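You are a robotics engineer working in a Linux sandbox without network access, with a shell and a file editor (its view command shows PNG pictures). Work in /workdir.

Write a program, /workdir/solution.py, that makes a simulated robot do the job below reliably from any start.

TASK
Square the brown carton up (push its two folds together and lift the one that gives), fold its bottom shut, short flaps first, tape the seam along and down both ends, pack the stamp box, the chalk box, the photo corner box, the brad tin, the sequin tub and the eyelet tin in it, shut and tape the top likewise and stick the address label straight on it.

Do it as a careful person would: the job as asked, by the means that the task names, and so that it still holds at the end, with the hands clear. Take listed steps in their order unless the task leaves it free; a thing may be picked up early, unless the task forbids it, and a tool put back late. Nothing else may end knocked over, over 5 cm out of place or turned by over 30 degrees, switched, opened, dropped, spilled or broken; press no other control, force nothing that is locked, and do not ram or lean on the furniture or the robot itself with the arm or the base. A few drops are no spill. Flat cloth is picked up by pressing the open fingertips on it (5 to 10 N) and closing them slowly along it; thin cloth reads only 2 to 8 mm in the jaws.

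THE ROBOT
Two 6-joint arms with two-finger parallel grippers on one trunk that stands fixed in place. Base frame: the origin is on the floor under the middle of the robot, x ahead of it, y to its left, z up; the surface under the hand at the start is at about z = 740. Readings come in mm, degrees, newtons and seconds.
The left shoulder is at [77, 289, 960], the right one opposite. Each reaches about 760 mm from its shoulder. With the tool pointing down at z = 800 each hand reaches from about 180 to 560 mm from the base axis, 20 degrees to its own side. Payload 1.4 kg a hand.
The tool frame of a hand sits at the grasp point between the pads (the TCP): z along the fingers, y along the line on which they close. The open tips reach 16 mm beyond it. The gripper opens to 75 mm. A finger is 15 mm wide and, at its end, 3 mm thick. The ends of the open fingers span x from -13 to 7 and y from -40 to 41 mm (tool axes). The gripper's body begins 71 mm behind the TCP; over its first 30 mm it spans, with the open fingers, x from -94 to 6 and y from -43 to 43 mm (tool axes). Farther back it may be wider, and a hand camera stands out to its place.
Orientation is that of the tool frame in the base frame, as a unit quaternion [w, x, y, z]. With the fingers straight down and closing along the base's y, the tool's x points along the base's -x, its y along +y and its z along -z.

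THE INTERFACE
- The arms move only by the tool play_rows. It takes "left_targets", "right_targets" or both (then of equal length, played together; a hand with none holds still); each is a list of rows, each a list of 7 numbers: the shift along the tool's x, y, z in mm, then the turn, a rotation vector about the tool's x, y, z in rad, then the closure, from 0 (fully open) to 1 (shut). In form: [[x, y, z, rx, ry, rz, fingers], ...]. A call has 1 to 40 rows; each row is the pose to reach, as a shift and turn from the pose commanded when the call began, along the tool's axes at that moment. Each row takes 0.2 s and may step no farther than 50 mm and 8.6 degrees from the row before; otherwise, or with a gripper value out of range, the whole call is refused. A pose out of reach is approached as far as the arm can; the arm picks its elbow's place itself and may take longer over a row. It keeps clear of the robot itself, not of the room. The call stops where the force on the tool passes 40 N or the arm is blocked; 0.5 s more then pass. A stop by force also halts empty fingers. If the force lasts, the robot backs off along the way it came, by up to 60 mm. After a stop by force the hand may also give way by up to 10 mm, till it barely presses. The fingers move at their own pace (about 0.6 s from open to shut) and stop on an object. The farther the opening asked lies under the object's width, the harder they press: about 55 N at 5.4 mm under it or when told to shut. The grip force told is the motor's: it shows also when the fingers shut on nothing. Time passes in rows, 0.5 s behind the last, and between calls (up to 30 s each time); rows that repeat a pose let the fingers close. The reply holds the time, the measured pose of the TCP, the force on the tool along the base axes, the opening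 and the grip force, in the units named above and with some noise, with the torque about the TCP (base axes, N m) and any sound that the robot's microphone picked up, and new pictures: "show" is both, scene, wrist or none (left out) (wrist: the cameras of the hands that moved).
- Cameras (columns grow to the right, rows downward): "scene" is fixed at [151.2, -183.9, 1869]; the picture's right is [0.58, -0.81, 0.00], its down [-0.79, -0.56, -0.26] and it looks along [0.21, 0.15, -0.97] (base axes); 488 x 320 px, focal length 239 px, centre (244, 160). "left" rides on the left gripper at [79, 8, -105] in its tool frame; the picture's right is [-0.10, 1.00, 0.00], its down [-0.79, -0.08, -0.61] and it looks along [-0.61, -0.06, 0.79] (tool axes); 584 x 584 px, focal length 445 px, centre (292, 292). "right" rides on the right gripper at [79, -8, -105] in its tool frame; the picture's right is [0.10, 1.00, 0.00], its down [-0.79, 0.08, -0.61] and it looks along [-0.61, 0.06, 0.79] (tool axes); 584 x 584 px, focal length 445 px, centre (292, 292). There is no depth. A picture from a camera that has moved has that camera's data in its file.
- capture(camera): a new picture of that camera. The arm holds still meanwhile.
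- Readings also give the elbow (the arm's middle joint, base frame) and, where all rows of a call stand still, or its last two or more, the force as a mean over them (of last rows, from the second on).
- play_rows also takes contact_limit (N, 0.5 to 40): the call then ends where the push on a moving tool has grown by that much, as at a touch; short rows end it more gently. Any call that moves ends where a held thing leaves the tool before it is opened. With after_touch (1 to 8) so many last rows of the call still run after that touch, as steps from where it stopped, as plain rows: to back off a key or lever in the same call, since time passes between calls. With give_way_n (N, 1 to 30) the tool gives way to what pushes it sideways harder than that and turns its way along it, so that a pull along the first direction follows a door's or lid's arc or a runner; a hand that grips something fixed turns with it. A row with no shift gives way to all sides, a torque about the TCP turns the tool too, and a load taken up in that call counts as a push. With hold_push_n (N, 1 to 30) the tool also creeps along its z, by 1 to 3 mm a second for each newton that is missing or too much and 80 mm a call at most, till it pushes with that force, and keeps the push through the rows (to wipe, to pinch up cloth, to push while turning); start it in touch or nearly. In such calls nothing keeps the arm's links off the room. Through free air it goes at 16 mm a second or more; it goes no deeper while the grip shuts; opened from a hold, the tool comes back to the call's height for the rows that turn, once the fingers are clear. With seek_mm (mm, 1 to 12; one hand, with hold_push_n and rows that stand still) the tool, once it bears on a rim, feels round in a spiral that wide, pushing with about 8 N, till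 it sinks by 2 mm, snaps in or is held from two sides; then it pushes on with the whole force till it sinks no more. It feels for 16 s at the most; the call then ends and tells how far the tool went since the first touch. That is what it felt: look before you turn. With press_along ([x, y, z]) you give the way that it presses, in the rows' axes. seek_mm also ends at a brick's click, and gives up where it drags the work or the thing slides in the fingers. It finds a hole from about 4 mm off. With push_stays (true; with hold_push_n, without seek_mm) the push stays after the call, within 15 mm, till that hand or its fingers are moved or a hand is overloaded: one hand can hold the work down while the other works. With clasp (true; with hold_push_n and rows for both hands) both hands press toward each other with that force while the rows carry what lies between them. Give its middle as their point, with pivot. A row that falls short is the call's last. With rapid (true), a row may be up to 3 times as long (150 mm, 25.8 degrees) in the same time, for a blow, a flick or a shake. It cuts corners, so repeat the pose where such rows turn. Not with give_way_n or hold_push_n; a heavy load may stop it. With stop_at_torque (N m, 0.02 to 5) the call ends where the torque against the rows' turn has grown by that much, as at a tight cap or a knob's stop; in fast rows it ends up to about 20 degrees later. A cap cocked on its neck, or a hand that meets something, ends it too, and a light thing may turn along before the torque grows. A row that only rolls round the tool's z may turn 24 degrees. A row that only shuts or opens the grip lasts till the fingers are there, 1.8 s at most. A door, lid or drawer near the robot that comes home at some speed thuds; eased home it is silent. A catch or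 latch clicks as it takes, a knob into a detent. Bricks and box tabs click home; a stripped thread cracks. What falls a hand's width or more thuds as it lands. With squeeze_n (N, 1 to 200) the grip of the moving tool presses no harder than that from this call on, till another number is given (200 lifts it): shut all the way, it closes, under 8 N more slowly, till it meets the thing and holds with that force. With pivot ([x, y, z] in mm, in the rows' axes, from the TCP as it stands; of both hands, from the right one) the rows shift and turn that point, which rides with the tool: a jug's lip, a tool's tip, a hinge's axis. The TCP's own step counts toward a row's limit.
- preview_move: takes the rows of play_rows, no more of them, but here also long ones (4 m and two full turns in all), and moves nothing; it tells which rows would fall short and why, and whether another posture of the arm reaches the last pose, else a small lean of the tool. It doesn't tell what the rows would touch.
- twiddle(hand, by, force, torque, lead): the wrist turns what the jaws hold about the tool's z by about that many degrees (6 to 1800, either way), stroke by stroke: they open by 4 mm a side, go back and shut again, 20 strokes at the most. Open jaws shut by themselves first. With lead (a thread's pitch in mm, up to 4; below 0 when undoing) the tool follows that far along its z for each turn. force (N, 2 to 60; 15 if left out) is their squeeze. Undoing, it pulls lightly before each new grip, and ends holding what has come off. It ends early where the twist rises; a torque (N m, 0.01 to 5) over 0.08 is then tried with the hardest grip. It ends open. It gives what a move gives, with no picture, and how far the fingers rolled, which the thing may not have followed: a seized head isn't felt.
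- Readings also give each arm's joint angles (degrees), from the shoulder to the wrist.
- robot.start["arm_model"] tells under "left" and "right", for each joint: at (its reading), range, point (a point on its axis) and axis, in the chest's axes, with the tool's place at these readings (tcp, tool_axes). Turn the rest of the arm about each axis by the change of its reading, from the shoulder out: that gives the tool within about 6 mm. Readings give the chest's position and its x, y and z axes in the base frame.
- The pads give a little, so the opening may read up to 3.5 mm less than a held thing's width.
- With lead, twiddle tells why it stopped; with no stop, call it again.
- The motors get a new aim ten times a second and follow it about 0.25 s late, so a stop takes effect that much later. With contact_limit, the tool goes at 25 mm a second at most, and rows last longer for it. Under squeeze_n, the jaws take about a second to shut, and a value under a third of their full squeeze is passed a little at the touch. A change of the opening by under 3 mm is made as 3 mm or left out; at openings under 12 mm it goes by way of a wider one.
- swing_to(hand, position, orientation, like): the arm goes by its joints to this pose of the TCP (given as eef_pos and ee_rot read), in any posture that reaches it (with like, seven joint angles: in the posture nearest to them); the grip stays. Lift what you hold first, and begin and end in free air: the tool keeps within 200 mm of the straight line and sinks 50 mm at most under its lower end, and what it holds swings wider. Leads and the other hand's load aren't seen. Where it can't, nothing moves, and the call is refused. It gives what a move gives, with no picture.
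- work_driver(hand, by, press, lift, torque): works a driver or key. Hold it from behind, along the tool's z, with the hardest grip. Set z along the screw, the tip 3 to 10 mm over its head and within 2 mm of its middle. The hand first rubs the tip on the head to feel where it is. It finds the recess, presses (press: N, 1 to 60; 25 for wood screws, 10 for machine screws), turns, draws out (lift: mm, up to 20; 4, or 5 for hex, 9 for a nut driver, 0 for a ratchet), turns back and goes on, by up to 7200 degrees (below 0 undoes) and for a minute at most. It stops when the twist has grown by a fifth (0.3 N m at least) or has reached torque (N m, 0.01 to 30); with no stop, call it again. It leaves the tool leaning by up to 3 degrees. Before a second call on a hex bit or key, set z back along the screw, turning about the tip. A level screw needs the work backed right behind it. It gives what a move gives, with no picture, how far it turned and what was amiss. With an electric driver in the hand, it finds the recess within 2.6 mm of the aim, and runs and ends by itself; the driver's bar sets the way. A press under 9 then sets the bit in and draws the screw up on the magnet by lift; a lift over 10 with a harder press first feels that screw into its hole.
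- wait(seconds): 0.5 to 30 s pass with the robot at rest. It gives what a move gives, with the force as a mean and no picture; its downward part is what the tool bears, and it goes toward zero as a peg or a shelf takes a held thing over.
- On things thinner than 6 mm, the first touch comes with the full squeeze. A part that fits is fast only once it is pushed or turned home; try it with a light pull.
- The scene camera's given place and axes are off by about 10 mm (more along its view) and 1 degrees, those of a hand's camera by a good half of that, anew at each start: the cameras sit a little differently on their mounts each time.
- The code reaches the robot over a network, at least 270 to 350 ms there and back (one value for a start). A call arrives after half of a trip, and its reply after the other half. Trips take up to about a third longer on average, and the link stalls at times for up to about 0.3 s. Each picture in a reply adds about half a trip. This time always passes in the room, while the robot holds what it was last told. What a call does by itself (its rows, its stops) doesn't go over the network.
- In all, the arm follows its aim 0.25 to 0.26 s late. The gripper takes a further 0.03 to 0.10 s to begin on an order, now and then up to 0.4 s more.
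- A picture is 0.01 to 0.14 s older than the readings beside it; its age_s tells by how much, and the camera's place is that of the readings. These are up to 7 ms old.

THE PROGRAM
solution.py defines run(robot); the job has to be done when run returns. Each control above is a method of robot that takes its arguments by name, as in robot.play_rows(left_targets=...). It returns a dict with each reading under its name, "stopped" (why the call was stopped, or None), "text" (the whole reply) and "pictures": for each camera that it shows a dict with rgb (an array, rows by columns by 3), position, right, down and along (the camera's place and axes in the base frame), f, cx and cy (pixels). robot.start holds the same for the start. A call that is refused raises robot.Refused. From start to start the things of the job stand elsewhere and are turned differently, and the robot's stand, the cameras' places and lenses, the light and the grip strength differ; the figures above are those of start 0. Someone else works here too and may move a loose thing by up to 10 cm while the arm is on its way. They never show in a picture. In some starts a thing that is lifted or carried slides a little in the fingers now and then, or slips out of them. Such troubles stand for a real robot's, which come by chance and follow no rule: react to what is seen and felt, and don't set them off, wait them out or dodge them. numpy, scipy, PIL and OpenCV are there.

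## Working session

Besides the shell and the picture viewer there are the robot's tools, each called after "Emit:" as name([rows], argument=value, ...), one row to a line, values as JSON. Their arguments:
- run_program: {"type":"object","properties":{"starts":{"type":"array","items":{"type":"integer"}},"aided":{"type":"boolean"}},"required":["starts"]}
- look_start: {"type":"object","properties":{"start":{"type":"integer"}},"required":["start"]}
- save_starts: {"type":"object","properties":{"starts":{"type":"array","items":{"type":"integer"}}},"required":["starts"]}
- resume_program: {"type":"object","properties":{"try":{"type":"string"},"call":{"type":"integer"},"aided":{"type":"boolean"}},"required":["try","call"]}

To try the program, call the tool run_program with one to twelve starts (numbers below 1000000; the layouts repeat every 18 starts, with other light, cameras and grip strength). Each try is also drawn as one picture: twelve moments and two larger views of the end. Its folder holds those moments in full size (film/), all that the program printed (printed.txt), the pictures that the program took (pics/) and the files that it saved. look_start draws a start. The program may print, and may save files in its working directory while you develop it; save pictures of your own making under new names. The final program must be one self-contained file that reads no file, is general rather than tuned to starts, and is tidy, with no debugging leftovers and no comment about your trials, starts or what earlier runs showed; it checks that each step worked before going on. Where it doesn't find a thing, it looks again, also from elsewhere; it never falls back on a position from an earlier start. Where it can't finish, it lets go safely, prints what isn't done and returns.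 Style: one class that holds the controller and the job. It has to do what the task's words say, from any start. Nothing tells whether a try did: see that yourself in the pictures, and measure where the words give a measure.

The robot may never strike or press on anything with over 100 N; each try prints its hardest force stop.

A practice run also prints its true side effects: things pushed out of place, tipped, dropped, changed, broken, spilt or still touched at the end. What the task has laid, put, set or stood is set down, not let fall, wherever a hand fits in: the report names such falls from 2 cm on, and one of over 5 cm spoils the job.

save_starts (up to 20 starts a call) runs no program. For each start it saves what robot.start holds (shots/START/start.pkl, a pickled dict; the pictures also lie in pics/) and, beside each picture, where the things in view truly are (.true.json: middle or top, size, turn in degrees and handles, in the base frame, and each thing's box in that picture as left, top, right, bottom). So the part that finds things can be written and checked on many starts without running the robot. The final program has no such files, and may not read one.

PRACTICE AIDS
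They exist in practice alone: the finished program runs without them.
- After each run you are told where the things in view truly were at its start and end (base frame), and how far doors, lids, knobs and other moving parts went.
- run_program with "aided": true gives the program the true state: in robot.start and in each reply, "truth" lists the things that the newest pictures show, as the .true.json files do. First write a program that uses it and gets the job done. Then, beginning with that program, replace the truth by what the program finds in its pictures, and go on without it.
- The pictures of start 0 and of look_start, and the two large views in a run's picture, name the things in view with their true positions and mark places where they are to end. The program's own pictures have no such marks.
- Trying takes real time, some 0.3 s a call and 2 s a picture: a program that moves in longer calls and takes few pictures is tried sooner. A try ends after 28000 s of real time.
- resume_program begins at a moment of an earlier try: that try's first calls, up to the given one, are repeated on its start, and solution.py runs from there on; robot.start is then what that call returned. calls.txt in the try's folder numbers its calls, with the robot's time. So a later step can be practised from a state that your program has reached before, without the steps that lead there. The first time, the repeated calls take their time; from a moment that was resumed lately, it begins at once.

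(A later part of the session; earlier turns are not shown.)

Emit:
run_program(starts=[108,110,111,117,118,119,109,123,113,125,112,120])

```text
start 108: the program ran to its end; ended at 2058 s after 754 calls; force stops 0; side effects: none; picture: runs/142_start108/film.png
truly, at the start (base frame, mm): brown carton middle [335.0, 109.0, 743.0], turned -78.0 degrees; stamp box middle [253.0, -226.0, 755.0], turned -111.0 degrees; brown carton inside top [291.0, 99.0, 825.0], turned -78.0 degrees; chalk box middle [398.0, -221.0, 751.0], turned -35.0 degrees; photo corner box middle [530.0, -193.0, 758.0], turned -120.0 degrees; sequin tub middle [615.0, -235.0, 759.0], turned 104.0 degrees; eyelet tin middle [593.0, 504.0, 755.0], turned -25.0 degrees; address label middle [485.0, -379.0, 815.0], turned -60.0 degrees; brown carton left wall middle [329.0, 138.0, 750.0], turned to 2.0 degrees (shut 90.0, open 0.0); brown carton left bottom flap middle [243.0, 119.0, 750.0], turned to 0.0 degrees (shut 90.0, open 0.0); brown carton front bottom flap middle [246.0, 89.0, 743.0], turned to 0.0 degrees (shut 90.0, open 0.0); brown carton left top flap middle [414.0, 157.0, 750.0], turned to 0.0 degrees (shut 90.0, open 0.0); brown carton back wall middle [369.0, -47.0, 753.0], turned to 178.0 degrees (shut 90.0, open 0.0); brown carton front top flap middle [424.0, 128.0, 743.0], turned to 0.0 degrees (shut 90.0, open 0.0); brown carton back bottom flap middle [280.0, -67.0, 753.0], turned to 0.0 degrees (shut 90.0, open 0.0); brown carton back top flap middle [458.0, -28.0, 753.0], turned to 0.0 degrees (shut 90.0, open 0.0)
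truly, at the end (base frame, mm): brown carton middle [360.0, 143.0, 794.0], turned 42.0 degrees; address label middle [445.0, 60.0, 847.0], turned -46.0 degrees; red tape gun middle [393.0, 329.0, 769.0], turned 1.0 degrees; brown carton front top flap middle [387.0, 113.0, 844.0], turned to 90.2 degrees (shut 90.0, open 0.0); label feeder middle [507.0, -366.0, 777.0], turned -60.0 degrees; brown carton left top flap middle [362.0, 34.0, 841.0], turned to 90.0 degrees (shut 90.0, open 0.0); brown carton back top flap middle [443.0, 52.0, 844.0], turned to 90.2 degrees (shut 90.0, open 0.0); brown carton left wall middle [332.0, 7.0, 794.0], turned to 89.8 degrees (shut 90.0, open 0.0); brown carton back wall middle [470.0, 22.0, 794.0], turned to 90.2 degrees (shut 90.0, open 0.0)
truly, parts that move: brown carton left wall turns from 90 (shut) to 0 (open) degrees: 2 at the start, 2 to 135 on the way, 89.8 at the end; brown carton left bottom flap turns from 90 (shut) to 0 (open) degrees: 0 at the start, 0 to 155.4 on the way, 89.7 at the end; brown carton front bottom flap turns from 90 (shut) to 0 (open) degrees: 0 at the start, -3.9 to 90.4 on the way, 90 at the end; brown carton left top flap turns from 90 (shut) to 0 (open) degrees: 0 at the start, -0.1 to 139 on the way, 90 at the end; brown carton back wall turns from 90 (shut) to 0 (open) degrees: 178 at the start, 45 to 178 on the way, 90.2 at the end; brown carton front top flap turns from 90 (shut) to 0 (open) degrees: 0 at the start, -0.8 to 90.3 on the way, 90.2 at the end; brown carton back bottom flap turns from 90 (shut) to 0 (open) degrees: 0 at the start, -3.7 to 90.4 on the way, 90 at the end; brown carton back top flap turns from 90 (shut) to 0 (open) degrees: 0 at the start, -2.7 to 90.3 on the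 way, 90.2 at the end
In fold_long_flaps, a move was stopped (a pose was out of reach).
The carton is packed, taped and labelled.

start 110: the program ran to its end; ended at 1870 s after 699 calls; force stops 0; side effects: none; picture: runs/142_start110/film.png
truly, at the start (base frame, mm): brown carton middle [313.0, 27.0, 743.0], turned -100.0 degrees; stamp box middle [204.0, -378.0, 755.0], turned -36.0 degrees; brown carton inside top [269.0, 35.0, 825.0], turned -100.0 degrees; chalk box middle [492.0, -150.0, 752.0], turned 15.0 degrees; photo corner box middle [266.0, -284.0, 757.0], turned -134.0 degrees; brad tin middle [214.0, -496.0, 752.0], turned 18.0 degrees; sequin tub middle [471.0, -332.0, 759.0], turned 52.0 degrees; eyelet tin middle [498.0, 423.0, 755.0], turned -52.0 degrees; address label middle [412.0, -466.0, 815.0], turned -69.0 degrees; brown carton left wall middle [318.0, 57.0, 750.0], turned to 2.0 degrees (shut 90.0, open 0.0); brown carton left bottom flap middle [232.0, 73.0, 750.0], turned to 0.0 degrees (shut 90.0, open 0.0); brown carton front bottom flap middle [223.0, 44.0, 743.0], turned to 0.0 degrees (shut 90.0, open 0.0); brown carton left top flap middle [404.0, 41.0, 750.0], turned to 0.0 degrees (shut 90.0, open 0.0); brown carton back wall middle [284.0, -130.0, 753.0], turned to 178.0 degrees (shut 90.0, open 0.0); brown carton front top flap middle [403.0, 11.0, 743.0], turned to 0.0 degrees (shut 90.0, open 0.0); brown carton back bottom flap middle [194.0, -114.0, 753.0], turned to 0.0 degrees (shut 90.0, open 0.0)
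truly, at the end (base frame, mm): address label middle [437.0, 52.0, 847.0], turned -48.0 degrees; red tape gun middle [403.0, 289.0, 769.0], turned 3.0 degrees; label feeder middle [436.0, -457.0, 777.0], turned -69.0 degrees; brown carton front top flap middle [387.0, 108.0, 844.0], turned to 90.2 degrees (shut 90.0, open 0.0); brown carton back top flap middle [440.0, 44.0, 844.0], turned to 90.2 degrees (shut 90.0, open 0.0); brown carton left wall middle [327.0, 5.0, 794.0], turned to 89.7 degrees (shut 90.0, open 0.0); brown carton back wall middle [466.0, 13.0, 794.0], turned to 90.3 degrees (shut 90.0, open 0.0)
truly, parts that move: brown carton left wall turns from 90 (shut) to 0 (open) degrees: 2 at the start, 2 to 135 on the way, 89.7 at the end; brown carton left bottom flap turns from 90 (shut) to 0 (open) degrees: 0 at the start, 0 to 153.3 on the way, 89.7 at the end; brown carton front bottom flap turns from 90 (shut) to 0 (open) degrees: 0 at the start, -3.1 to 90.3 on the way, 90 at the end; brown carton left top flap turns from 90 (shut) to 0 (open) degrees: 0 at the start, -0.2 to 139 on the way, 90 at the end; brown carton back wall turns from 90 (shut) to 0 (open) degrees: 178 at the start, 45 to 178 on the way, 90.3 at the end; brown carton front top flap turns from 90 (shut) to 0 (open) degrees: 0 at the start, -0.6 to 90.3 on the way, 90.2 at the end; brown carton back bottom flap turns from 90 (shut) to 0 (open) degrees: 0 at the start, -3.4 to 90.3 on the way, 90 at the end; brown carton right wall turns from 90 (shut) to 0 (open) degrees: 2 at the start, 2 to 135 on the way, 89.7 at the end
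The carton is packed, taped and labelled.

start 111: the program ran to its end; ended at 2034 s after 764 calls; force stops 0; side effects: none; picture: runs/142_start111/film.png
truly, at the start (base frame, mm): brown carton middle [294.0, 114.0, 743.0], turned -80.0 degrees; stamp box middle [389.0, -346.0, 755.0], turned -177.0 degrees; brown carton inside top [250.0, 106.0, 825.0], turned -80.0 degrees; chalk box middle [588.0, -211.0, 751.0], turned -75.0 degrees; photo corner box middle [292.0, -281.0, 757.0], turned -161.0 degrees; brad tin middle [242.0, -440.0, 752.0], turned 110.0 degrees; sequin tub middle [332.0, -457.0, 759.0], turned 123.0 degrees; eyelet tin middle [638.0, 382.0, 755.0], turned 112.0 degrees; address label middle [489.0, -401.0, 815.0], turned -88.0 degrees; brown carton back wall middle [321.0, -44.0, 753.0], turned to 178.0 degrees (shut 90.0, open 0.0); brown carton back bottom flap middle [231.0, -59.0, 753.0], turned to 0.0 degrees (shut 90.0, open 0.0); brown carton front bottom flap middle [204.0, 98.0, 743.0], turned to 0.0 degrees (shut 90.0, open 0.0); brown carton left wall middle [289.0, 144.0, 750.0], turned to 2.0 degrees (shut 90.0, open 0.0); brown carton left bottom flap middle [203.0, 129.0, 750.0], turned to 0.0 degrees (shut 90.0, open 0.0); brown carton right wall middle [327.0, -74.0, 746.0], turned to 2.0 degrees (shut 90.0, open 0.0); brown carton right bottom flap middle [240.0, -88.0, 746.0], turned to -0.0 degrees (shut 90.0, open 0.0)
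truly, at the end (base frame, mm): brown carton middle [365.0, 151.0, 794.0], turned 41.0 degrees; address label middle [442.0, 63.0, 846.0], turned -49.0 degrees; red tape gun middle [392.0, 356.0, 769.0], turned 19.0 degrees; brown carton front top flap middle [392.0, 120.0, 844.0], turned to 90.1 degrees (shut 90.0, open 0.0); brown carton right top flap middle [473.0, 136.0, 841.0], turned to 89.9 degrees (shut 90.0, open 0.0); label feeder middle [515.0, -400.0, 777.0], turned -88.0 degrees; brown carton right wall middle [503.0, 163.0, 794.0], turned to 89.8 degrees (shut 90.0, open 0.0); brown carton back top flap middle [446.0, 59.0, 844.0], turned to 90.2 degrees (shut 90.0, open 0.0)
truly, parts that move: brown carton back wall turns from 90 (shut) to 0 (open) degrees: 178 at the start, 45 to 178 on the way, 90.2 at the end; brown carton back bottom flap turns from 90 (shut) to 0 (open) degrees: 0 at the start, -2.4 to 90.3 on the way, 90 at the end; brown carton front bottom flap turns from 90 (shut) to 0 (open) degrees: 0 at the start, -2.2 to 90.3 on the way, 90 at the end; brown carton left wall turns from 90 (shut) to 0 (open) degrees: 2 at the start, 2 to 135 on the way, 89.8 at the end; brown carton left bottom flap turns from 90 (shut) to 0 (open) degrees: 0 at the start, -0.2 to 154.2 on the way, 89.7 at the end; brown carton right wall turns from 90 (shut) to 0 (open) degrees: 2 at the start, 2 to 135 on the way, 89.8 at the end; brown carton right bottom flap turns from 90 (shut) to 0 (open) degrees: -0 at the start, -0 to 141.4 on the way, 89.7 at the end; brown carton left top flap turns from 90 (shut) to 0 (open) degrees: 0 at the start, -0.4 to 139 on the way, 89.9 at the end
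The carton is packed, taped and labelled.

start 117: the program ran to its end; ended at 1297 s after 504 calls; force stops 0; side effects: none; picture: runs/142_start117/film.png
truly, at the start (base frame, mm): brown carton middle [346.0, 58.0, 743.0], turned -52.0 degrees; stamp box middle [277.0, -289.0, 755.0], turned -93.0 degrees; brown carton inside top [310.0, 31.0, 825.0], turned -52.0 degrees; chalk box middle [353.0, -326.0, 751.0], turned -87.0 degrees; photo corner box middle [440.0, -252.0, 758.0], turned 46.0 degrees; brad tin middle [441.0, -333.0, 752.0], turned 94.0 degrees; sequin tub middle [425.0, -429.0, 759.0], turned 6.0 degrees; eyelet tin middle [541.0, 438.0, 755.0], turned 102.0 degrees; address label middle [553.0, -318.0, 815.0], turned -107.0 degrees; brown carton left bottom flap middle [258.0, 28.0, 750.0], turned to 0.0 degrees (shut 90.0, open 0.0); brown carton back bottom flap middle [373.0, -124.0, 753.0], turned to 0.0 degrees (shut 90.0, open 0.0); brown carton left wall middle [327.0, 82.0, 750.0], turned to 2.0 degrees (shut 90.0, open 0.0); brown carton front bottom flap middle [274.0, 2.0, 743.0], turned to 0.0 degrees (shut 90.0, open 0.0); brown carton left top flap middle [396.0, 136.0, 750.0], turned to 0.0 degrees (shut 90.0, open 0.0); brown carton front top flap middle [417.0, 115.0, 743.0], turned to 0.0 degrees (shut 90.0, open 0.0); brown carton back wall middle [444.0, -67.0, 753.0], turned to 178.0 degrees (shut 90.0, open 0.0)
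truly, at the end (base frame, mm): brown carton middle [450.0, -100.0, 873.0], turned 33.0 degrees; stamp box middle [277.0, -289.0, 755.0], turned -93.0 degrees; chalk box middle [353.0, -326.0, 751.0], turned -87.0 degrees; photo corner box middle [263.0, -391.0, 757.0], turned 60.0 degrees; brad tin middle [441.0, -333.0, 752.0], turned 94.0 degrees; sequin tub middle [425.0, -429.0, 759.0], turned 6.0 degrees; eyelet tin middle [541.0, 438.0, 755.0], turned 102.0 degrees; address label middle [553.0, -318.0, 815.0], turned -107.0 degrees; red tape gun middle [314.0, 106.0, 770.0], turned 27.0 degrees; brown carton back wall middle [365.0, 40.0, 873.0], turned to 91.4 degrees (shut 90.0, open 0.0); brown carton back top flap middle [365.0, 40.0, 782.0], turned to 0.0 degrees (shut 90.0, open 0.0); brown carton back bottom flap middle [382.0, 13.0, 948.0], turned to 53.4 degrees (shut 90.0, open 0.0); brown carton left wall middle [313.0, -90.0, 873.0], turned to 88.6 degrees (shut 90.0, open 0.0); brown carton left top flap middle [313.0, -89.0, 786.0], turned to 1.0 degrees (shut 90.0, open 0.0); brown carton right top flap middle [501.0, 31.0, 786.0], turned to 0.0 degrees (shut 90.0, open 0.0); brown carton front bottom flap middle [432.0, -72.0, 948.0], turned to 53.0 degrees (shut 90.0, open 0.0)
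truly, parts that move: brown carton left bottom flap turns from 90 (shut) to 0 (open) degrees: 0 at the start, 0 to 152.6 on the way, 92.2 at the end; brown carton back bottom flap turns from 90 (shut) to 0 (open) degrees: 0 at the start, -1.4 to 90.3 on the way, 53.4 at the end; brown carton left wall turns from 90 (shut) to 0 (open) degrees: 2 at the start, 2 to 135 on the way, 88.6 at the end; brown carton front bottom flap turns from 90 (shut) to 0 (open) degrees: 0 at the start, -1.5 to 90.3 on the way, 53 at the end; brown carton left top flap turns from 90 (shut) to 0 (open) degrees: 0 at the start, 0 to 2.4 on the way, 1 at the end; brown carton front top flap turns from 90 (shut) to 0 (open) degrees: 0 at the start, 0 to 2.7 on the way, 1.2 at the end; brown carton back wall turns from 90 (shut) to 0 (open) degrees: 178 at the start, 45 to 178 on the way, 91.4 at the end; brown carton back top flap turns from 90 (shut) to 0 (open) degrees: 0 at the start, -0.5 to 0.8 on the way, 0 at the end
In tape_seam, a move was stopped (stopped in row 26 (left hand): the held thing left the tool; the commanded pose is now the measured one).
In tape_seam, the gun does not stay in its place.
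In tape_seam, there is no room for taping.
In tape_seam, there is no room for taping.
In tape_seam, there is no room for taping.
In tape_seam, there is no room for taping.
In tape_seam, there is no room for taping.
In tape_seam, there is no room for taping.
In tidy_up, the left hand cannot reach [251.  55. 786.].
In tidy_up, the left hand cannot reach [250.  56. 786.].
In tidy_up, the left hand cannot reach [250.  55. 786.].
In tidy_up, the left hand cannot reach [250.  54. 786.].
In tidy_up, the left hand cannot reach [250.  54. 786.].
In tidy_up, the left hand cannot reach [250.  55. 786.].
In tidy_up, the left hand cannot reach [251.  54. 786.].
In tidy_up, the left hand cannot reach [249.  54. 786.].
Not done: taping the bottom, turning it upright, turning it for packing, packing the stamp box, packing the chalk box, packing the photo corner box, packing the brad tin, packing the sequin tub, packing the eyelet tin, looking into the carton, folding the top's short flaps, folding the top's long flaps, taping the top, sticking the label on, getting the label straight, tidying up.

start 118: the program ran to its end; ended at 1840 s after 689 calls; force stops 0; side effects: none; picture: runs/142_start118/film.png
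truly, at the start (base frame, mm): brown carton middle [425.0, 120.0, 743.0], turned -90.0 degrees; stamp box middle [292.0, -210.0, 756.0], turned -115.0 degrees; brown carton inside top [380.0, 120.0, 825.0], turned -90.0 degrees; chalk box middle [455.0, -221.0, 752.0], turned 52.0 degrees; photo corner box middle [447.0, -447.0, 757.0], turned -46.0 degrees; brad tin middle [598.0, -246.0, 752.0], turned -57.0 degrees; sequin tub middle [318.0, -399.0, 759.0], turned -71.0 degrees; eyelet tin middle [584.0, 459.0, 755.0], turned -74.0 degrees; address label middle [545.0, -358.0, 815.0], turned -90.0 degrees; brown carton front bottom flap middle [334.0, 120.0, 743.0], turned to 0.0 degrees (shut 90.0, open 0.0); brown carton left bottom flap middle [338.0, 150.0, 750.0], turned to 0.0 degrees (shut 90.0, open 0.0); brown carton back bottom flap middle [334.0, -40.0, 753.0], turned to 0.0 degrees (shut 90.0, open 0.0); brown carton left wall middle [425.0, 150.0, 750.0], turned to 2.0 degrees (shut 90.0, open 0.0); brown carton back wall middle [425.0, -40.0, 753.0], turned to 178.0 degrees (shut 90.0, open 0.0); brown carton left top flap middle [512.0, 150.0, 750.0], turned to 0.0 degrees (shut 90.0, open 0.0); brown carton front top flap middle [516.0, 120.0, 743.0], turned to 0.0 degrees (shut 90.0, open 0.0)
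truly, at the end (base frame, mm): brown carton middle [391.0, 100.0, 794.0], turned 34.0 degrees; address label middle [457.0, 0.0, 846.0], turned -57.0 degrees; red tape gun middle [447.0, 320.0, 769.0], turned 0.0 degrees; brown carton front top flap middle [414.0, 66.0, 845.0], turned to 90.0 degrees (shut 90.0, open 0.0); label feeder middle [571.0, -358.0, 777.0], turned -90.0 degrees; brown carton left wall middle [344.0, -30.0, 794.0], turned to 89.8 degrees (shut 90.0, open 0.0); brown carton right top flap middle [496.0, 72.0, 841.0], turned to 90.0 degrees (shut 90.0, open 0.0); brown carton right wall middle [530.0, 94.0, 794.0], turned to 89.8 degrees (shut 90.0, open 0.0); brown carton back top flap middle [460.0, -2.0, 844.0], turned to 90.3 degrees (shut 90.0, open 0.0); brown carton back wall middle [482.0, -36.0, 794.0], turned to 90.2 degrees (shut 90.0, open 0.0)
truly, parts that move: brown carton front bottom flap turns from 90 (shut) to 0 (open) degrees: 0 at the start, -2.8 to 90.4 on the way, 90 at the end; brown carton left bottom flap turns from 90 (shut) to 0 (open) degrees: 0 at the start, -0.5 to 153.3 on the way, 89.7 at the end; brown carton back bottom flap turns from 90 (shut) to 0 (open) degrees: 0 at the start, -2.2 to 90.3 on the way, 90 at the end; brown carton left wall turns from 90 (shut) to 0 (open) degrees: 2 at the start, 2 to 135 on the way, 89.8 at the end; brown carton back wall turns from 90 (shut) to 0 (open) degrees: 178 at the start, 45 to 178 on the way, 90.2 at the end; brown carton left top flap turns from 90 (shut) to 0 (open) degrees: 0 at the start, -0.4 to 139 on the way, 90 at the end; brown carton front top flap turns from 90 (shut) to 0 (open) degrees: 0 at the start, 0 to 90.3 on the way, 90 at the end; brown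 carton back top flap turns from 90 (shut) to 0 (open) degrees: 0 at the start, -0.4 to 90.3 on the way, 90.3 at the end
The carton is packed, taped and labelled.

start 119: the program ran to its end; ended at 2197 s after 807 calls; force stops 0; side effects: none; picture: runs/142_start119/film.png
truly, at the start (base frame, mm): brown carton middle [446.0, 47.0, 743.0], turned -90.0 degrees; stamp box middle [255.0, -267.0, 756.0], turned -34.0 degrees; brown carton inside top [401.0, 47.0, 825.0], turned -90.0 degrees; chalk box middle [400.0, -475.0, 751.0], turned -94.0 degrees; photo corner box middle [284.0, -368.0, 757.0], turned -89.0 degrees; brad tin middle [267.0, -501.0, 752.0], turned 26.0 degrees; sequin tub middle [385.0, -295.0, 759.0], turned -32.0 degrees; eyelet tin middle [542.0, 408.0, 755.0], turned 28.0 degrees; address label middle [486.0, -343.0, 815.0], turned -85.0 degrees; brown carton left bottom flap middle [358.0, 77.0, 750.0], turned to 0.0 degrees (shut 90.0, open 0.0); brown carton front bottom flap middle [354.0, 47.0, 743.0], turned to 0.0 degrees (shut 90.0, open 0.0); brown carton back bottom flap middle [355.0, -113.0, 753.0], turned to 0.0 degrees (shut 90.0, open 0.0); brown carton left wall middle [445.0, 77.0, 750.0], turned to 2.0 degrees (shut 90.0, open 0.0); brown carton right bottom flap middle [359.0, -143.0, 746.0], turned to -0.0 degrees (shut 90.0, open 0.0); brown carton back wall middle [446.0, -113.0, 753.0], turned to 178.0 degrees (shut 90.0, open 0.0); label feeder middle [512.0, -341.0, 777.0], turned -85.0 degrees
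truly, at the end (base frame, mm): brown carton middle [376.0, 121.0, 794.0], turned 36.0 degrees; address label middle [443.0, 29.0, 846.0], turned -55.0 degrees; red tape gun middle [398.0, 271.0, 769.0], turned 0.0 degrees; brown carton front top flap middle [400.0, 88.0, 845.0], turned to 90.0 degrees (shut 90.0, open 0.0); label feeder middle [512.0, -341.0, 777.0], turned -85.0 degrees; brown carton right top flap middle [482.0, 98.0, 841.0], turned to 89.9 degrees (shut 90.0, open 0.0); brown carton right wall middle [515.0, 122.0, 794.0], turned to 89.8 degrees (shut 90.0, open 0.0); brown carton left wall middle [335.0, -11.0, 794.0], turned to 89.8 degrees (shut 90.0, open 0.0); brown carton back top flap middle [450.0, 22.0, 844.0], turned to 90.2 degrees (shut 90.0, open 0.0); brown carton back wall middle [474.0, -10.0, 794.0], turned to 90.2 degrees (shut 90.0, open 0.0)
truly, parts that move: brown carton left bottom flap turns from 90 (shut) to 0 (open) degrees: 0 at the start, -0.3 to 154 on the way, 89.7 at the end; brown carton front bottom flap turns from 90 (shut) to 0 (open) degrees: 0 at the start, -4.1 to 90.4 on the way, 90 at the end; brown carton back bottom flap turns from 90 (shut) to 0 (open) degrees: 0 at the start, -3.7 to 90.4 on the way, 90 at the end; brown carton left wall turns from 90 (shut) to 0 (open) degrees: 2 at the start, 2 to 135 on the way, 89.8 at the end; brown carton right bottom flap turns from 90 (shut) to 0 (open) degrees: -0 at the start, -0 to 142.7 on the way, 89.7 at the end; brown carton back wall turns from 90 (shut) to 0 (open) degrees: 178 at the start, 45 to 178 on the way, 90.2 at the end; brown carton left top flap turns from 90 (shut) to 0 (open) degrees: 0 at the start, 0 to 139 on the way, 89.9 at the end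; brown carton front top flap turns from 90 (shut) to 0 (open) degrees: 0 at the start, -0.6 to 90.3 on the way, 90 at the end
In tape_seam, the tape does not stick.
The carton is packed, taped and labelled.

start 109: the program ran to its end; ended at 2572 s after 1090 calls; force stops 0; side effects: none; picture: runs/142_start109/film.png
truly, at the start (base frame, mm): brown carton middle [325.0, 70.0, 743.0], turned -90.0 degrees; brown carton inside top [280.0, 70.0, 825.0], turned -90.0 degrees; chalk box middle [358.0, -280.0, 751.0], turned -110.0 degrees; photo corner box middle [498.0, -302.0, 757.0], turned 98.0 degrees; brad tin middle [348.0, -384.0, 752.0], turned -78.0 degrees; sequin tub middle [362.0, -471.0, 759.0], turned 23.0 degrees; eyelet tin middle [542.0, 438.0, 755.0], turned 54.0 degrees; address label middle [445.0, -408.0, 815.0], turned -90.0 degrees; brown carton left wall middle [325.0, 100.0, 750.0], turned to 2.0 degrees (shut 90.0, open 0.0); brown carton left bottom flap middle [238.0, 100.0, 750.0], turned to 0.0 degrees (shut 90.0, open 0.0); brown carton left top flap middle [412.0, 100.0, 750.0], turned to 0.0 degrees (shut 90.0, open 0.0); brown carton front bottom flap middle [234.0, 70.0, 743.0], turned to 0.0 degrees (shut 90.0, open 0.0); brown carton front top flap middle [416.0, 70.0, 743.0], turned to 0.0 degrees (shut 90.0, open 0.0); label feeder middle [471.0, -408.0, 777.0], turned -90.0 degrees; brown carton back wall middle [325.0, -90.0, 753.0], turned to 178.0 degrees (shut 90.0, open 0.0); brown carton right wall middle [325.0, -120.0, 746.0], turned to 2.0 degrees (shut 90.0, open 0.0)
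truly, at the end (base frame, mm): brown carton middle [357.0, 107.0, 794.0], turned 39.0 degrees; address label middle [445.0, -408.0, 815.0], turned -90.0 degrees; red tape gun middle [636.0, 402.0, 789.0], turned 177.0 degrees; brown carton right wall middle [496.0, 114.0, 794.0], turned to 89.7 degrees (shut 90.0, open 0.0); brown carton right top flap middle [464.0, 88.0, 841.0], turned to 89.9 degrees (shut 90.0, open 0.0); label feeder middle [471.0, -408.0, 777.0], turned -90.0 degrees; brown carton front top flap middle [383.0, 75.0, 844.0], turned to 90.2 degrees (shut 90.0, open 0.0); brown carton back top flap middle [436.0, 12.0, 844.0], turned to 90.2 degrees (shut 90.0, open 0.0); brown carton left wall middle [323.0, -27.0, 794.0], turned to 89.7 degrees (shut 90.0, open 0.0); brown carton back wall middle [461.0, -20.0, 794.0], turned to 90.3 degrees (shut 90.0, open 0.0); carton leaflet middle [644.0, -10.0, 873.0], turned -90.0 degrees
truly, parts that move: brown carton left wall turns from 90 (shut) to 0 (open) degrees: 2 at the start, 2 to 135 on the way, 89.7 at the end; brown carton left bottom flap turns from 90 (shut) to 0 (open) degrees: 0 at the start, -0.3 to 154 on the way, 89.7 at the end; brown carton left top flap turns from 90 (shut) to 0 (open) degrees: 0 at the start, -0.1 to 139 on the way, 89.9 at the end; brown carton front bottom flap turns from 90 (shut) to 0 (open) degrees: 0 at the start, -3 to 90.3 on the way, 90 at the end; brown carton front top flap turns from 90 (shut) to 0 (open) degrees: 0 at the start, -0.7 to 90.3 on the way, 90.2 at the end; brown carton back wall turns from 90 (shut) to 0 (open) degrees: 178 at the start, 45 to 178 on the way, 90.3 at the end; brown carton right wall turns from 90 (shut) to 0 (open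) degrees: 2 at the start, 2 to 135 on the way, 89.7 at the end; brown carton back bottom flap turns from 90 (shut) to 0 (open) degrees: 0 at the start, -2.5 to 90.3 on the way, 90 at the end
In tape_seam, a move was stopped (stopped in row 29 (left hand): the held thing left the tool; the commanded pose is now the measured one).
In tape_seam, the gun is not found.
In tape_seam, the gun is not found.
In tape_seam, the gun is not found.
In tape_seam, the gun is not found.
In tape_seam, the gun is not found.
In tape_seam, the gun is not found.
In tape_seam, the gun is not found.
In tidy_up, the gun is not found.
In tidy_up, the gun is not found.
In tidy_up, the gun is not found.
In tidy_up, the gun is not found.
In tidy_up, the gun is not found.
In tidy_up, the left hand cannot reach [682. 394. 830.].
In tidy_up, the left hand cannot reach [672. 393. 831.].
In tidy_up, the left hand cannot reach [672. 393. 831.].
Not done: taping the top, sticking the label on, getting the label straight, tidying up.

start 123: the program ran to its end; ended at 1772 s after 670 calls; force stops 0; side effects: none; picture: runs/142_start123/film.png
truly, at the start (base frame, mm): brown carton middle [472.0, 37.0, 743.0], turned -79.0 degrees; stamp box middle [415.0, -396.0, 755.0], turned -94.0 degrees; brown carton inside top [429.0, 29.0, 825.0], turned -79.0 degrees; chalk box middle [637.0, -282.0, 751.0], turned 91.0 degrees; photo corner box middle [495.0, -282.0, 757.0], turned -118.0 degrees; brad tin middle [481.0, -530.0, 752.0], turned -146.0 degrees; sequin tub middle [560.0, -465.0, 759.0], turned -102.0 degrees; eyelet tin middle [629.0, 436.0, 755.0], turned -117.0 degrees; address label middle [685.0, -430.0, 815.0], turned -74.0 degrees; brown carton left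 bottom flap middle [381.0, 51.0, 750.0], turned to 0.0 degrees (shut 90.0, open 0.0); brown carton front bottom flap middle [383.0, 20.0, 743.0], turned to 0.0 degrees (shut 90.0, open 0.0); brown carton back bottom flap middle [412.0, -137.0, 753.0], turned to 0.0 degrees (shut 90.0, open 0.0); brown carton left wall middle [467.0, 67.0, 750.0], turned to 2.0 degrees (shut 90.0, open 0.0); brown carton back wall middle [502.0, -120.0, 753.0], turned to 178.0 degrees (shut 90.0, open 0.0); brown carton left top flap middle [553.0, 83.0, 750.0], turned to 0.0 degrees (shut 90.0, open 0.0); brown carton front top flap middle [562.0, 54.0, 743.0], turned to 0.0 degrees (shut 90.0, open 0.0)
truly, at the end (base frame, mm): brown carton middle [480.0, -69.0, 794.0], turned -152.0 degrees; address label middle [456.0, -31.0, 846.0], turned -62.0 degrees; brown carton back wall middle [404.0, 76.0, 794.0], turned to 90.3 degrees (shut 90.0, open 0.0); brown carton right wall middle [343.0, -48.0, 794.0], turned to 89.7 degrees (shut 90.0, open 0.0); brown carton back top flap middle [422.0, 40.0, 845.0], turned to 90.0 degrees (shut 90.0, open 0.0); brown carton front top flap middle [461.0, -33.0, 844.0], turned to 90.2 degrees (shut 90.0, open 0.0); brown carton back bottom flap middle [422.0, 40.0, 743.0], turned to 90.0 degrees (shut 90.0, open 0.0); brown carton left top flap middle [505.0, 36.0, 841.0], turned to 89.9 degrees (shut 90.0, open 0.0); red tape gun middle [596.0, 305.0, 769.0], turned -4.0 degrees; brown carton left wall middle [541.0, 55.0, 794.0], turned to 89.7 degrees (shut 90.0, open 0.0)
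truly, parts that move: brown carton left bottom flap turns from 90 (shut) to 0 (open) degrees: 0 at the start, 0 to 154.7 on the way, 89.7 at the end; brown carton front bottom flap turns from 90 (shut) to 0 (open) degrees: 0 at the start, -5.2 to 90.3 on the way, 90 at the end; brown carton back bottom flap turns from 90 (shut) to 0 (open) degrees: 0 at the start, -1.7 to 90.3 on the way, 90 at the end; brown carton left wall turns from 90 (shut) to 0 (open) degrees: 2 at the start, 2 to 135 on the way, 89.7 at the end; brown carton back wall turns from 90 (shut) to 0 (open) degrees: 178 at the start, 45 to 178 on the way, 90.3 at the end; brown carton left top flap turns from 90 (shut) to 0 (open) degrees: 0 at the start, -0.8 to 139.1 on the way, 89.9 at the end; brown carton front top flap turns from 90 (shut) to 0 (open) degrees: 0 at the start, 0 to 90.3 on the way, 90.2 at the end; brown carton back top flap turns from 90 (shut) to 0 (open) degrees: 0 at the start, -0.5 to 90.3 on the way, 90 at the end
In pack, the brad tin is not between the fingers.
The carton is packed, taped and labelled.

start 113: the program ran to its end; ended at 2130 s after 806 calls; force stops 0; side effects: none; picture: runs/142_start113/film.png
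truly, at the start (base frame, mm): brown carton middle [386.0, 22.0, 743.0], turned -101.0 degrees; stamp box middle [375.0, -326.0, 755.0], turned 76.0 degrees; brown carton inside top [342.0, 30.0, 825.0], turned -101.0 degrees; chalk box middle [336.0, -433.0, 751.0], turned -77.0 degrees; photo corner box middle [589.0, 1.0, 758.0], turned -76.0 degrees; brad tin middle [458.0, -380.0, 752.0], turned -150.0 degrees; sequin tub middle [598.0, -255.0, 760.0], turned 132.0 degrees; eyelet tin middle [671.0, 257.0, 755.0], turned 134.0 degrees; address label middle [618.0, -450.0, 815.0], turned -94.0 degrees; brown carton left bottom flap middle [306.0, 68.0, 750.0], turned to 0.0 degrees (shut 90.0, open 0.0); brown carton front bottom flap middle [296.0, 39.0, 743.0], turned to 0.0 degrees (shut 90.0, open 0.0); brown carton left wall middle [391.0, 51.0, 750.0], turned to 2.0 degrees (shut 90.0, open 0.0); brown carton back wall middle [355.0, -135.0, 753.0], turned to 178.0 degrees (shut 90.0, open 0.0); brown carton back bottom flap middle [265.0, -118.0, 753.0], turned to 0.0 degrees (shut 90.0, open 0.0); brown carton back top flap middle [444.0, -153.0, 753.0], turned to 0.0 degrees (shut 90.0, open 0.0); brown carton left top flap middle [477.0, 34.0, 750.0], turned to 0.0 degrees (shut 90.0, open 0.0)
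truly, at the end (base frame, mm): brown carton middle [391.0, 81.0, 794.0], turned 32.0 degrees; address label middle [452.0, -22.0, 846.0], turned -57.0 degrees; red tape gun middle [418.0, 230.0, 769.0], turned 1.0 degrees; brown carton front top flap middle [413.0, 47.0, 845.0], turned to 90.1 degrees (shut 90.0, open 0.0); brown carton left wall middle [341.0, -48.0, 794.0], turned to 89.7 degrees (shut 90.0, open 0.0); brown carton left top flap middle [375.0, -26.0, 841.0], turned to 90.0 degrees (shut 90.0, open 0.0); brown carton back top flap middle [458.0, -23.0, 844.0], turned to 90.3 degrees (shut 90.0, open 0.0); brown carton back wall middle [480.0, -57.0, 794.0], turned to 90.3 degrees (shut 90.0, open 0.0); label feeder middle [644.0, -452.0, 777.0], turned -94.0 degrees
truly, parts that move: brown carton left bottom flap turns from 90 (shut) to 0 (open) degrees: 0 at the start, -0.3 to 153.4 on the way, 89.7 at the end; brown carton front bottom flap turns from 90 (shut) to 0 (open) degrees: 0 at the start, -3.8 to 90.3 on the way, 90 at the end; brown carton left wall turns from 90 (shut) to 0 (open) degrees: 2 at the start, 2 to 135 on the way, 89.7 at the end; brown carton back wall turns from 90 (shut) to 0 (open) degrees: 178 at the start, 45 to 178 on the way, 90.3 at the end; brown carton back bottom flap turns from 90 (shut) to 0 (open) degrees: 0 at the start, -4.2 to 90.3 on the way, 90 at the end; brown carton back top flap turns from 90 (shut) to 0 (open) degrees: 0 at the start, 0 to 90.3 on the way, 90.3 at the end; brown carton left top flap turns from 90 (shut) to 0 (open) degrees: 0 at the start, 0 to 139 on the way, 90 at the end; brown carton front top flap turns from 90 (shut) to 0 (open) degrees: 0 at the start, -0.1 to 90.3 on the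 way, 90.1 at the end
In clear_away, the eyelet tin is not between the fingers.
The carton is packed, taped and labelled.

start 125: the program ran to its end; ended at 1874 s after 701 calls; force stops 0; side effects: none; picture: runs/142_start125/film.png
truly, at the start (base frame, mm): brown carton middle [325.0, 70.0, 743.0], turned -90.0 degrees; stamp box middle [215.0, -266.0, 755.0], turned 18.0 degrees; brown carton inside top [280.0, 70.0, 825.0], turned -90.0 degrees; chalk box middle [278.0, -507.0, 751.0], turned -77.0 degrees; photo corner box middle [487.0, 21.0, 758.0], turned 83.0 degrees; brad tin middle [326.0, -375.0, 752.0], turned -107.0 degrees; sequin tub middle [413.0, -235.0, 760.0], turned -68.0 degrees; eyelet tin middle [517.0, 445.0, 755.0], turned -70.0 degrees; address label middle [445.0, -408.0, 815.0], turned -90.0 degrees; brown carton left bottom flap middle [238.0, 100.0, 750.0], turned to 0.0 degrees (shut 90.0, open 0.0); brown carton front bottom flap middle [234.0, 70.0, 743.0], turned to 0.0 degrees (shut 90.0, open 0.0); brown carton left wall middle [325.0, 100.0, 750.0], turned to 2.0 degrees (shut 90.0, open 0.0); brown carton right wall middle [325.0, -120.0, 746.0], turned to 2.0 degrees (shut 90.0, open 0.0); brown carton back wall middle [325.0, -90.0, 753.0], turned to 178.0 degrees (shut 90.0, open 0.0); brown carton right top flap middle [412.0, -120.0, 746.0], turned to -0.0 degrees (shut 90.0, open 0.0); brown carton back bottom flap middle [234.0, -90.0, 753.0], turned to 0.0 degrees (shut 90.0, open 0.0)
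truly, at the end (base frame, mm): brown carton middle [355.0, 117.0, 794.0], turned 39.0 degrees; address label middle [429.0, 30.0, 846.0], turned -51.0 degrees; red tape gun middle [368.0, 271.0, 769.0], turned 0.0 degrees; label feeder middle [471.0, -408.0, 777.0], turned -90.0 degrees; brown carton front top flap middle [381.0, 86.0, 844.0], turned to 90.2 degrees (shut 90.0, open 0.0); brown carton left top flap middle [352.0, 9.0, 841.0], turned to 89.9 degrees (shut 90.0, open 0.0); brown carton left wall middle [320.0, -17.0, 794.0], turned to 89.8 degrees (shut 90.0, open 0.0); brown carton back top flap middle [433.0, 22.0, 844.0], turned to 90.2 degrees (shut 90.0, open 0.0); brown carton back wall middle [459.0, -9.0, 794.0], turned to 90.2 degrees (shut 90.0, open 0.0)
truly, parts that move: brown carton left bottom flap turns from 90 (shut) to 0 (open) degrees: 0 at the start, -0.1 to 154.1 on the way, 89.7 at the end; brown carton front bottom flap turns from 90 (shut) to 0 (open) degrees: 0 at the start, -2.9 to 90.3 on the way, 90 at the end; brown carton left wall turns from 90 (shut) to 0 (open) degrees: 2 at the start, 2 to 135 on the way, 89.8 at the end; brown carton right wall turns from 90 (shut) to 0 (open) degrees: 2 at the start, 2 to 135 on the way, 89.8 at the end; brown carton back wall turns from 90 (shut) to 0 (open) degrees: 178 at the start, 45 to 178 on the way, 90.2 at the end; brown carton right top flap turns from 90 (shut) to 0 (open) degrees: -0 at the start, -0 to 139 on the way, 89.9 at the end; brown carton back bottom flap turns from 90 (shut) to 0 (open) degrees: 0 at the start, -3.5 to 90.3 on the way, 90 at the end; brown carton left top flap turns from 90 (shut) to 0 (open) degrees: 0 at the start, -0.1 to 139 on the way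, 89.9 at the end
The carton is packed, taped and labelled.

start 112: the program ran to its end; ended at 2271 s after 859 calls; force stops 0; side effects: none; picture: runs/142_start112/film.png
truly, at the start (base frame, mm): brown carton middle [431.0, 120.0, 743.0], turned -91.0 degrees; stamp box middle [368.0, -372.0, 755.0], turned -114.0 degrees; brown carton inside top [386.0, 122.0, 825.0], turned -91.0 degrees; chalk box middle [536.0, -197.0, 751.0], turned -91.0 degrees; photo corner box middle [649.0, 14.0, 758.0], turned -108.0 degrees; brad tin middle [497.0, -379.0, 752.0], turned -57.0 degrees; sequin tub middle [464.0, -174.0, 759.0], turned 63.0 degrees; eyelet tin middle [569.0, 547.0, 755.0], turned 162.0 degrees; address label middle [600.0, -330.0, 815.0], turned -92.0 degrees; brown carton left bottom flap middle [344.0, 153.0, 750.0], turned to 0.0 degrees (shut 90.0, open 0.0); brown carton front bottom flap middle [339.0, 123.0, 743.0], turned to 0.0 degrees (shut 90.0, open 0.0); brown carton left wall middle [431.0, 151.0, 750.0], turned to 2.0 degrees (shut 90.0, open 0.0); brown carton right bottom flap middle [339.0, -67.0, 746.0], turned to -0.0 degrees (shut 90.0, open 0.0); brown carton back bottom flap middle [335.0, -37.0, 753.0], turned to 0.0 degrees (shut 90.0, open 0.0); brown carton back wall middle [427.0, -39.0, 753.0], turned to 178.0 degrees (shut 90.0, open 0.0); brown carton left top flap middle [519.0, 148.0, 750.0], turned to 0.0 degrees (shut 90.0, open 0.0)
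truly, at the end (base frame, mm): brown carton middle [396.0, 84.0, 794.0], turned 31.0 degrees; address label middle [455.0, -19.0, 846.0], turned -59.0 degrees; red tape gun middle [470.0, 404.0, 769.0], turned 8.0 degrees; brown carton front top flap middle [417.0, 49.0, 844.0], turned to 90.2 degrees (shut 90.0, open 0.0); brown carton left wall middle [343.0, -44.0, 794.0], turned to 89.7 degrees (shut 90.0, open 0.0); brown carton back top flap middle [460.0, -21.0, 844.0], turned to 90.3 degrees (shut 90.0, open 0.0); brown carton back wall middle [481.0, -56.0, 794.0], turned to 90.3 degrees (shut 90.0, open 0.0); brown carton front bottom flap middle [417.0, 49.0, 743.0], turned to 90.0 degrees (shut 90.0, open 0.0); label feeder middle [626.0, -331.0, 777.0], turned -92.0 degrees; brown carton right wall middle [535.0, 71.0, 794.0], turned to 89.7 degrees (shut 90.0, open 0.0)
truly, parts that move: brown carton left bottom flap turns from 90 (shut) to 0 (open) degrees: 0 at the start, -0.3 to 154.8 on the way, 89.7 at the end; brown carton front bottom flap turns from 90 (shut) to 0 (open) degrees: 0 at the start, -5.1 to 90.4 on the way, 90 at the end; brown carton left wall turns from 90 (shut) to 0 (open) degrees: 2 at the start, 2 to 135 on the way, 89.7 at the end; brown carton right bottom flap turns from 90 (shut) to 0 (open) degrees: -0 at the start, -0 to 149.6 on the way, 89.7 at the end; brown carton back bottom flap turns from 90 (shut) to 0 (open) degrees: 0 at the start, -3.7 to 90.3 on the way, 90 at the end; brown carton back wall turns from 90 (shut) to 0 (open) degrees: 178 at the start, 45 to 178 on the way, 90.3 at the end; brown carton left top flap turns from 90 (shut) to 0 (open) degrees: 0 at the start, -0.3 to 139 on the way, 90 at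 the end; brown carton front top flap turns from 90 (shut) to 0 (open) degrees: 0 at the start, -1 to 90.3 on the way, 90.2 at the end
In clear_away, the photo corner box is not between the fingers.
In clear_away, the photo corner box is not between the fingers.
In tape_seam, the tape does not run out along the seam.
In pack, the photo corner box is not between the fingers.
The carton is packed, taped and labelled.

start 120: the program ran to its end; ended at 1958 s after 732 calls; force stops 0; side effects: none; picture: runs/142_start120/film.png
truly, at the start (base frame, mm): brown carton middle [531.0, 85.0, 743.0], turned -117.0 degrees; stamp box middle [353.0, -275.0, 755.0], turned 127.0 degrees; brown carton inside top [491.0, 105.0, 825.0], turned -117.0 degrees; chalk box middle [351.0, -366.0, 751.0], turned -7.0 degrees; photo corner box middle [447.0, -244.0, 757.0], turned -142.0 degrees; brad tin middle [480.0, -356.0, 752.0], turned -13.0 degrees; sequin tub middle [553.0, -240.0, 759.0], turned 161.0 degrees; eyelet tin middle [670.0, 567.0, 755.0], turned 40.0 degrees; address label middle [653.0, -304.0, 815.0], turned -78.0 degrees; brown carton back bottom flap middle [378.0, -17.0, 753.0], turned to 0.0 degrees (shut 90.0, open 0.0); brown carton front bottom flap middle [450.0, 126.0, 743.0], turned to 0.0 degrees (shut 90.0, open 0.0); brown carton right bottom flap middle [368.0, -46.0, 746.0], turned to -0.0 degrees (shut 90.0, open 0.0); brown carton left bottom flap middle [467.0, 151.0, 750.0], turned to 0.0 degrees (shut 90.0, open 0.0); brown carton back wall middle [460.0, -58.0, 753.0], turned to 178.0 degrees (shut 90.0, open 0.0); brown carton right wall middle [446.0, -85.0, 746.0], turned to 2.0 degrees (shut 90.0, open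 0.0); brown carton left wall middle [545.0, 112.0, 750.0], turned to 2.0 degrees (shut 90.0, open 0.0)
truly, at the end (base frame, mm): brown carton middle [398.0, 96.0, 794.0], turned 31.0 degrees; address label middle [457.0, -15.0, 846.0], turned -60.0 degrees; red tape gun middle [508.0, 397.0, 769.0], turned -7.0 degrees; brown carton front top flap middle [419.0, 61.0, 844.0], turned to 90.1 degrees (shut 90.0, open 0.0); brown carton left wall middle [344.0, -32.0, 794.0], turned to 89.7 degrees (shut 90.0, open 0.0); brown carton right top flap middle [502.0, 62.0, 841.0], turned to 90.0 degrees (shut 90.0, open 0.0); brown carton back top flap middle [462.0, -10.0, 844.0], turned to 90.3 degrees (shut 90.0, open 0.0); brown carton back wall middle [483.0, -45.0, 794.0], turned to 90.3 degrees (shut 90.0, open 0.0); brown carton right wall middle [537.0, 83.0, 794.0], turned to 89.7 degrees (shut 90.0, open 0.0)
truly, parts that move: brown carton back bottom flap turns from 90 (shut) to 0 (open) degrees: 0 at the start, -4.5 to 90.3 on the way, 90 at the end; brown carton front bottom flap turns from 90 (shut) to 0 (open) degrees: 0 at the start, -5.4 to 90.4 on the way, 90 at the end; brown carton right bottom flap turns from 90 (shut) to 0 (open) degrees: -0 at the start, -0 to 145.9 on the way, 89.7 at the end; brown carton left bottom flap turns from 90 (shut) to 0 (open) degrees: 0 at the start, 0 to 155 on the way, 89.7 at the end; brown carton back wall turns from 90 (shut) to 0 (open) degrees: 178 at the start, 45 to 178 on the way, 90.3 at the end; brown carton right wall turns from 90 (shut) to 0 (open) degrees: 2 at the start, 2 to 135 on the way, 89.7 at the end; brown carton left wall turns from 90 (shut) to 0 (open) degrees: 2 at the start, 2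 to 135 on the way, 89.7 at the end; brown carton left top flap turns from 90 (shut) to 0 (open) degrees: 0 at the start, -0.4 to 139 on the way, 90 at the end
The carton is packed, taped and labelled.
```

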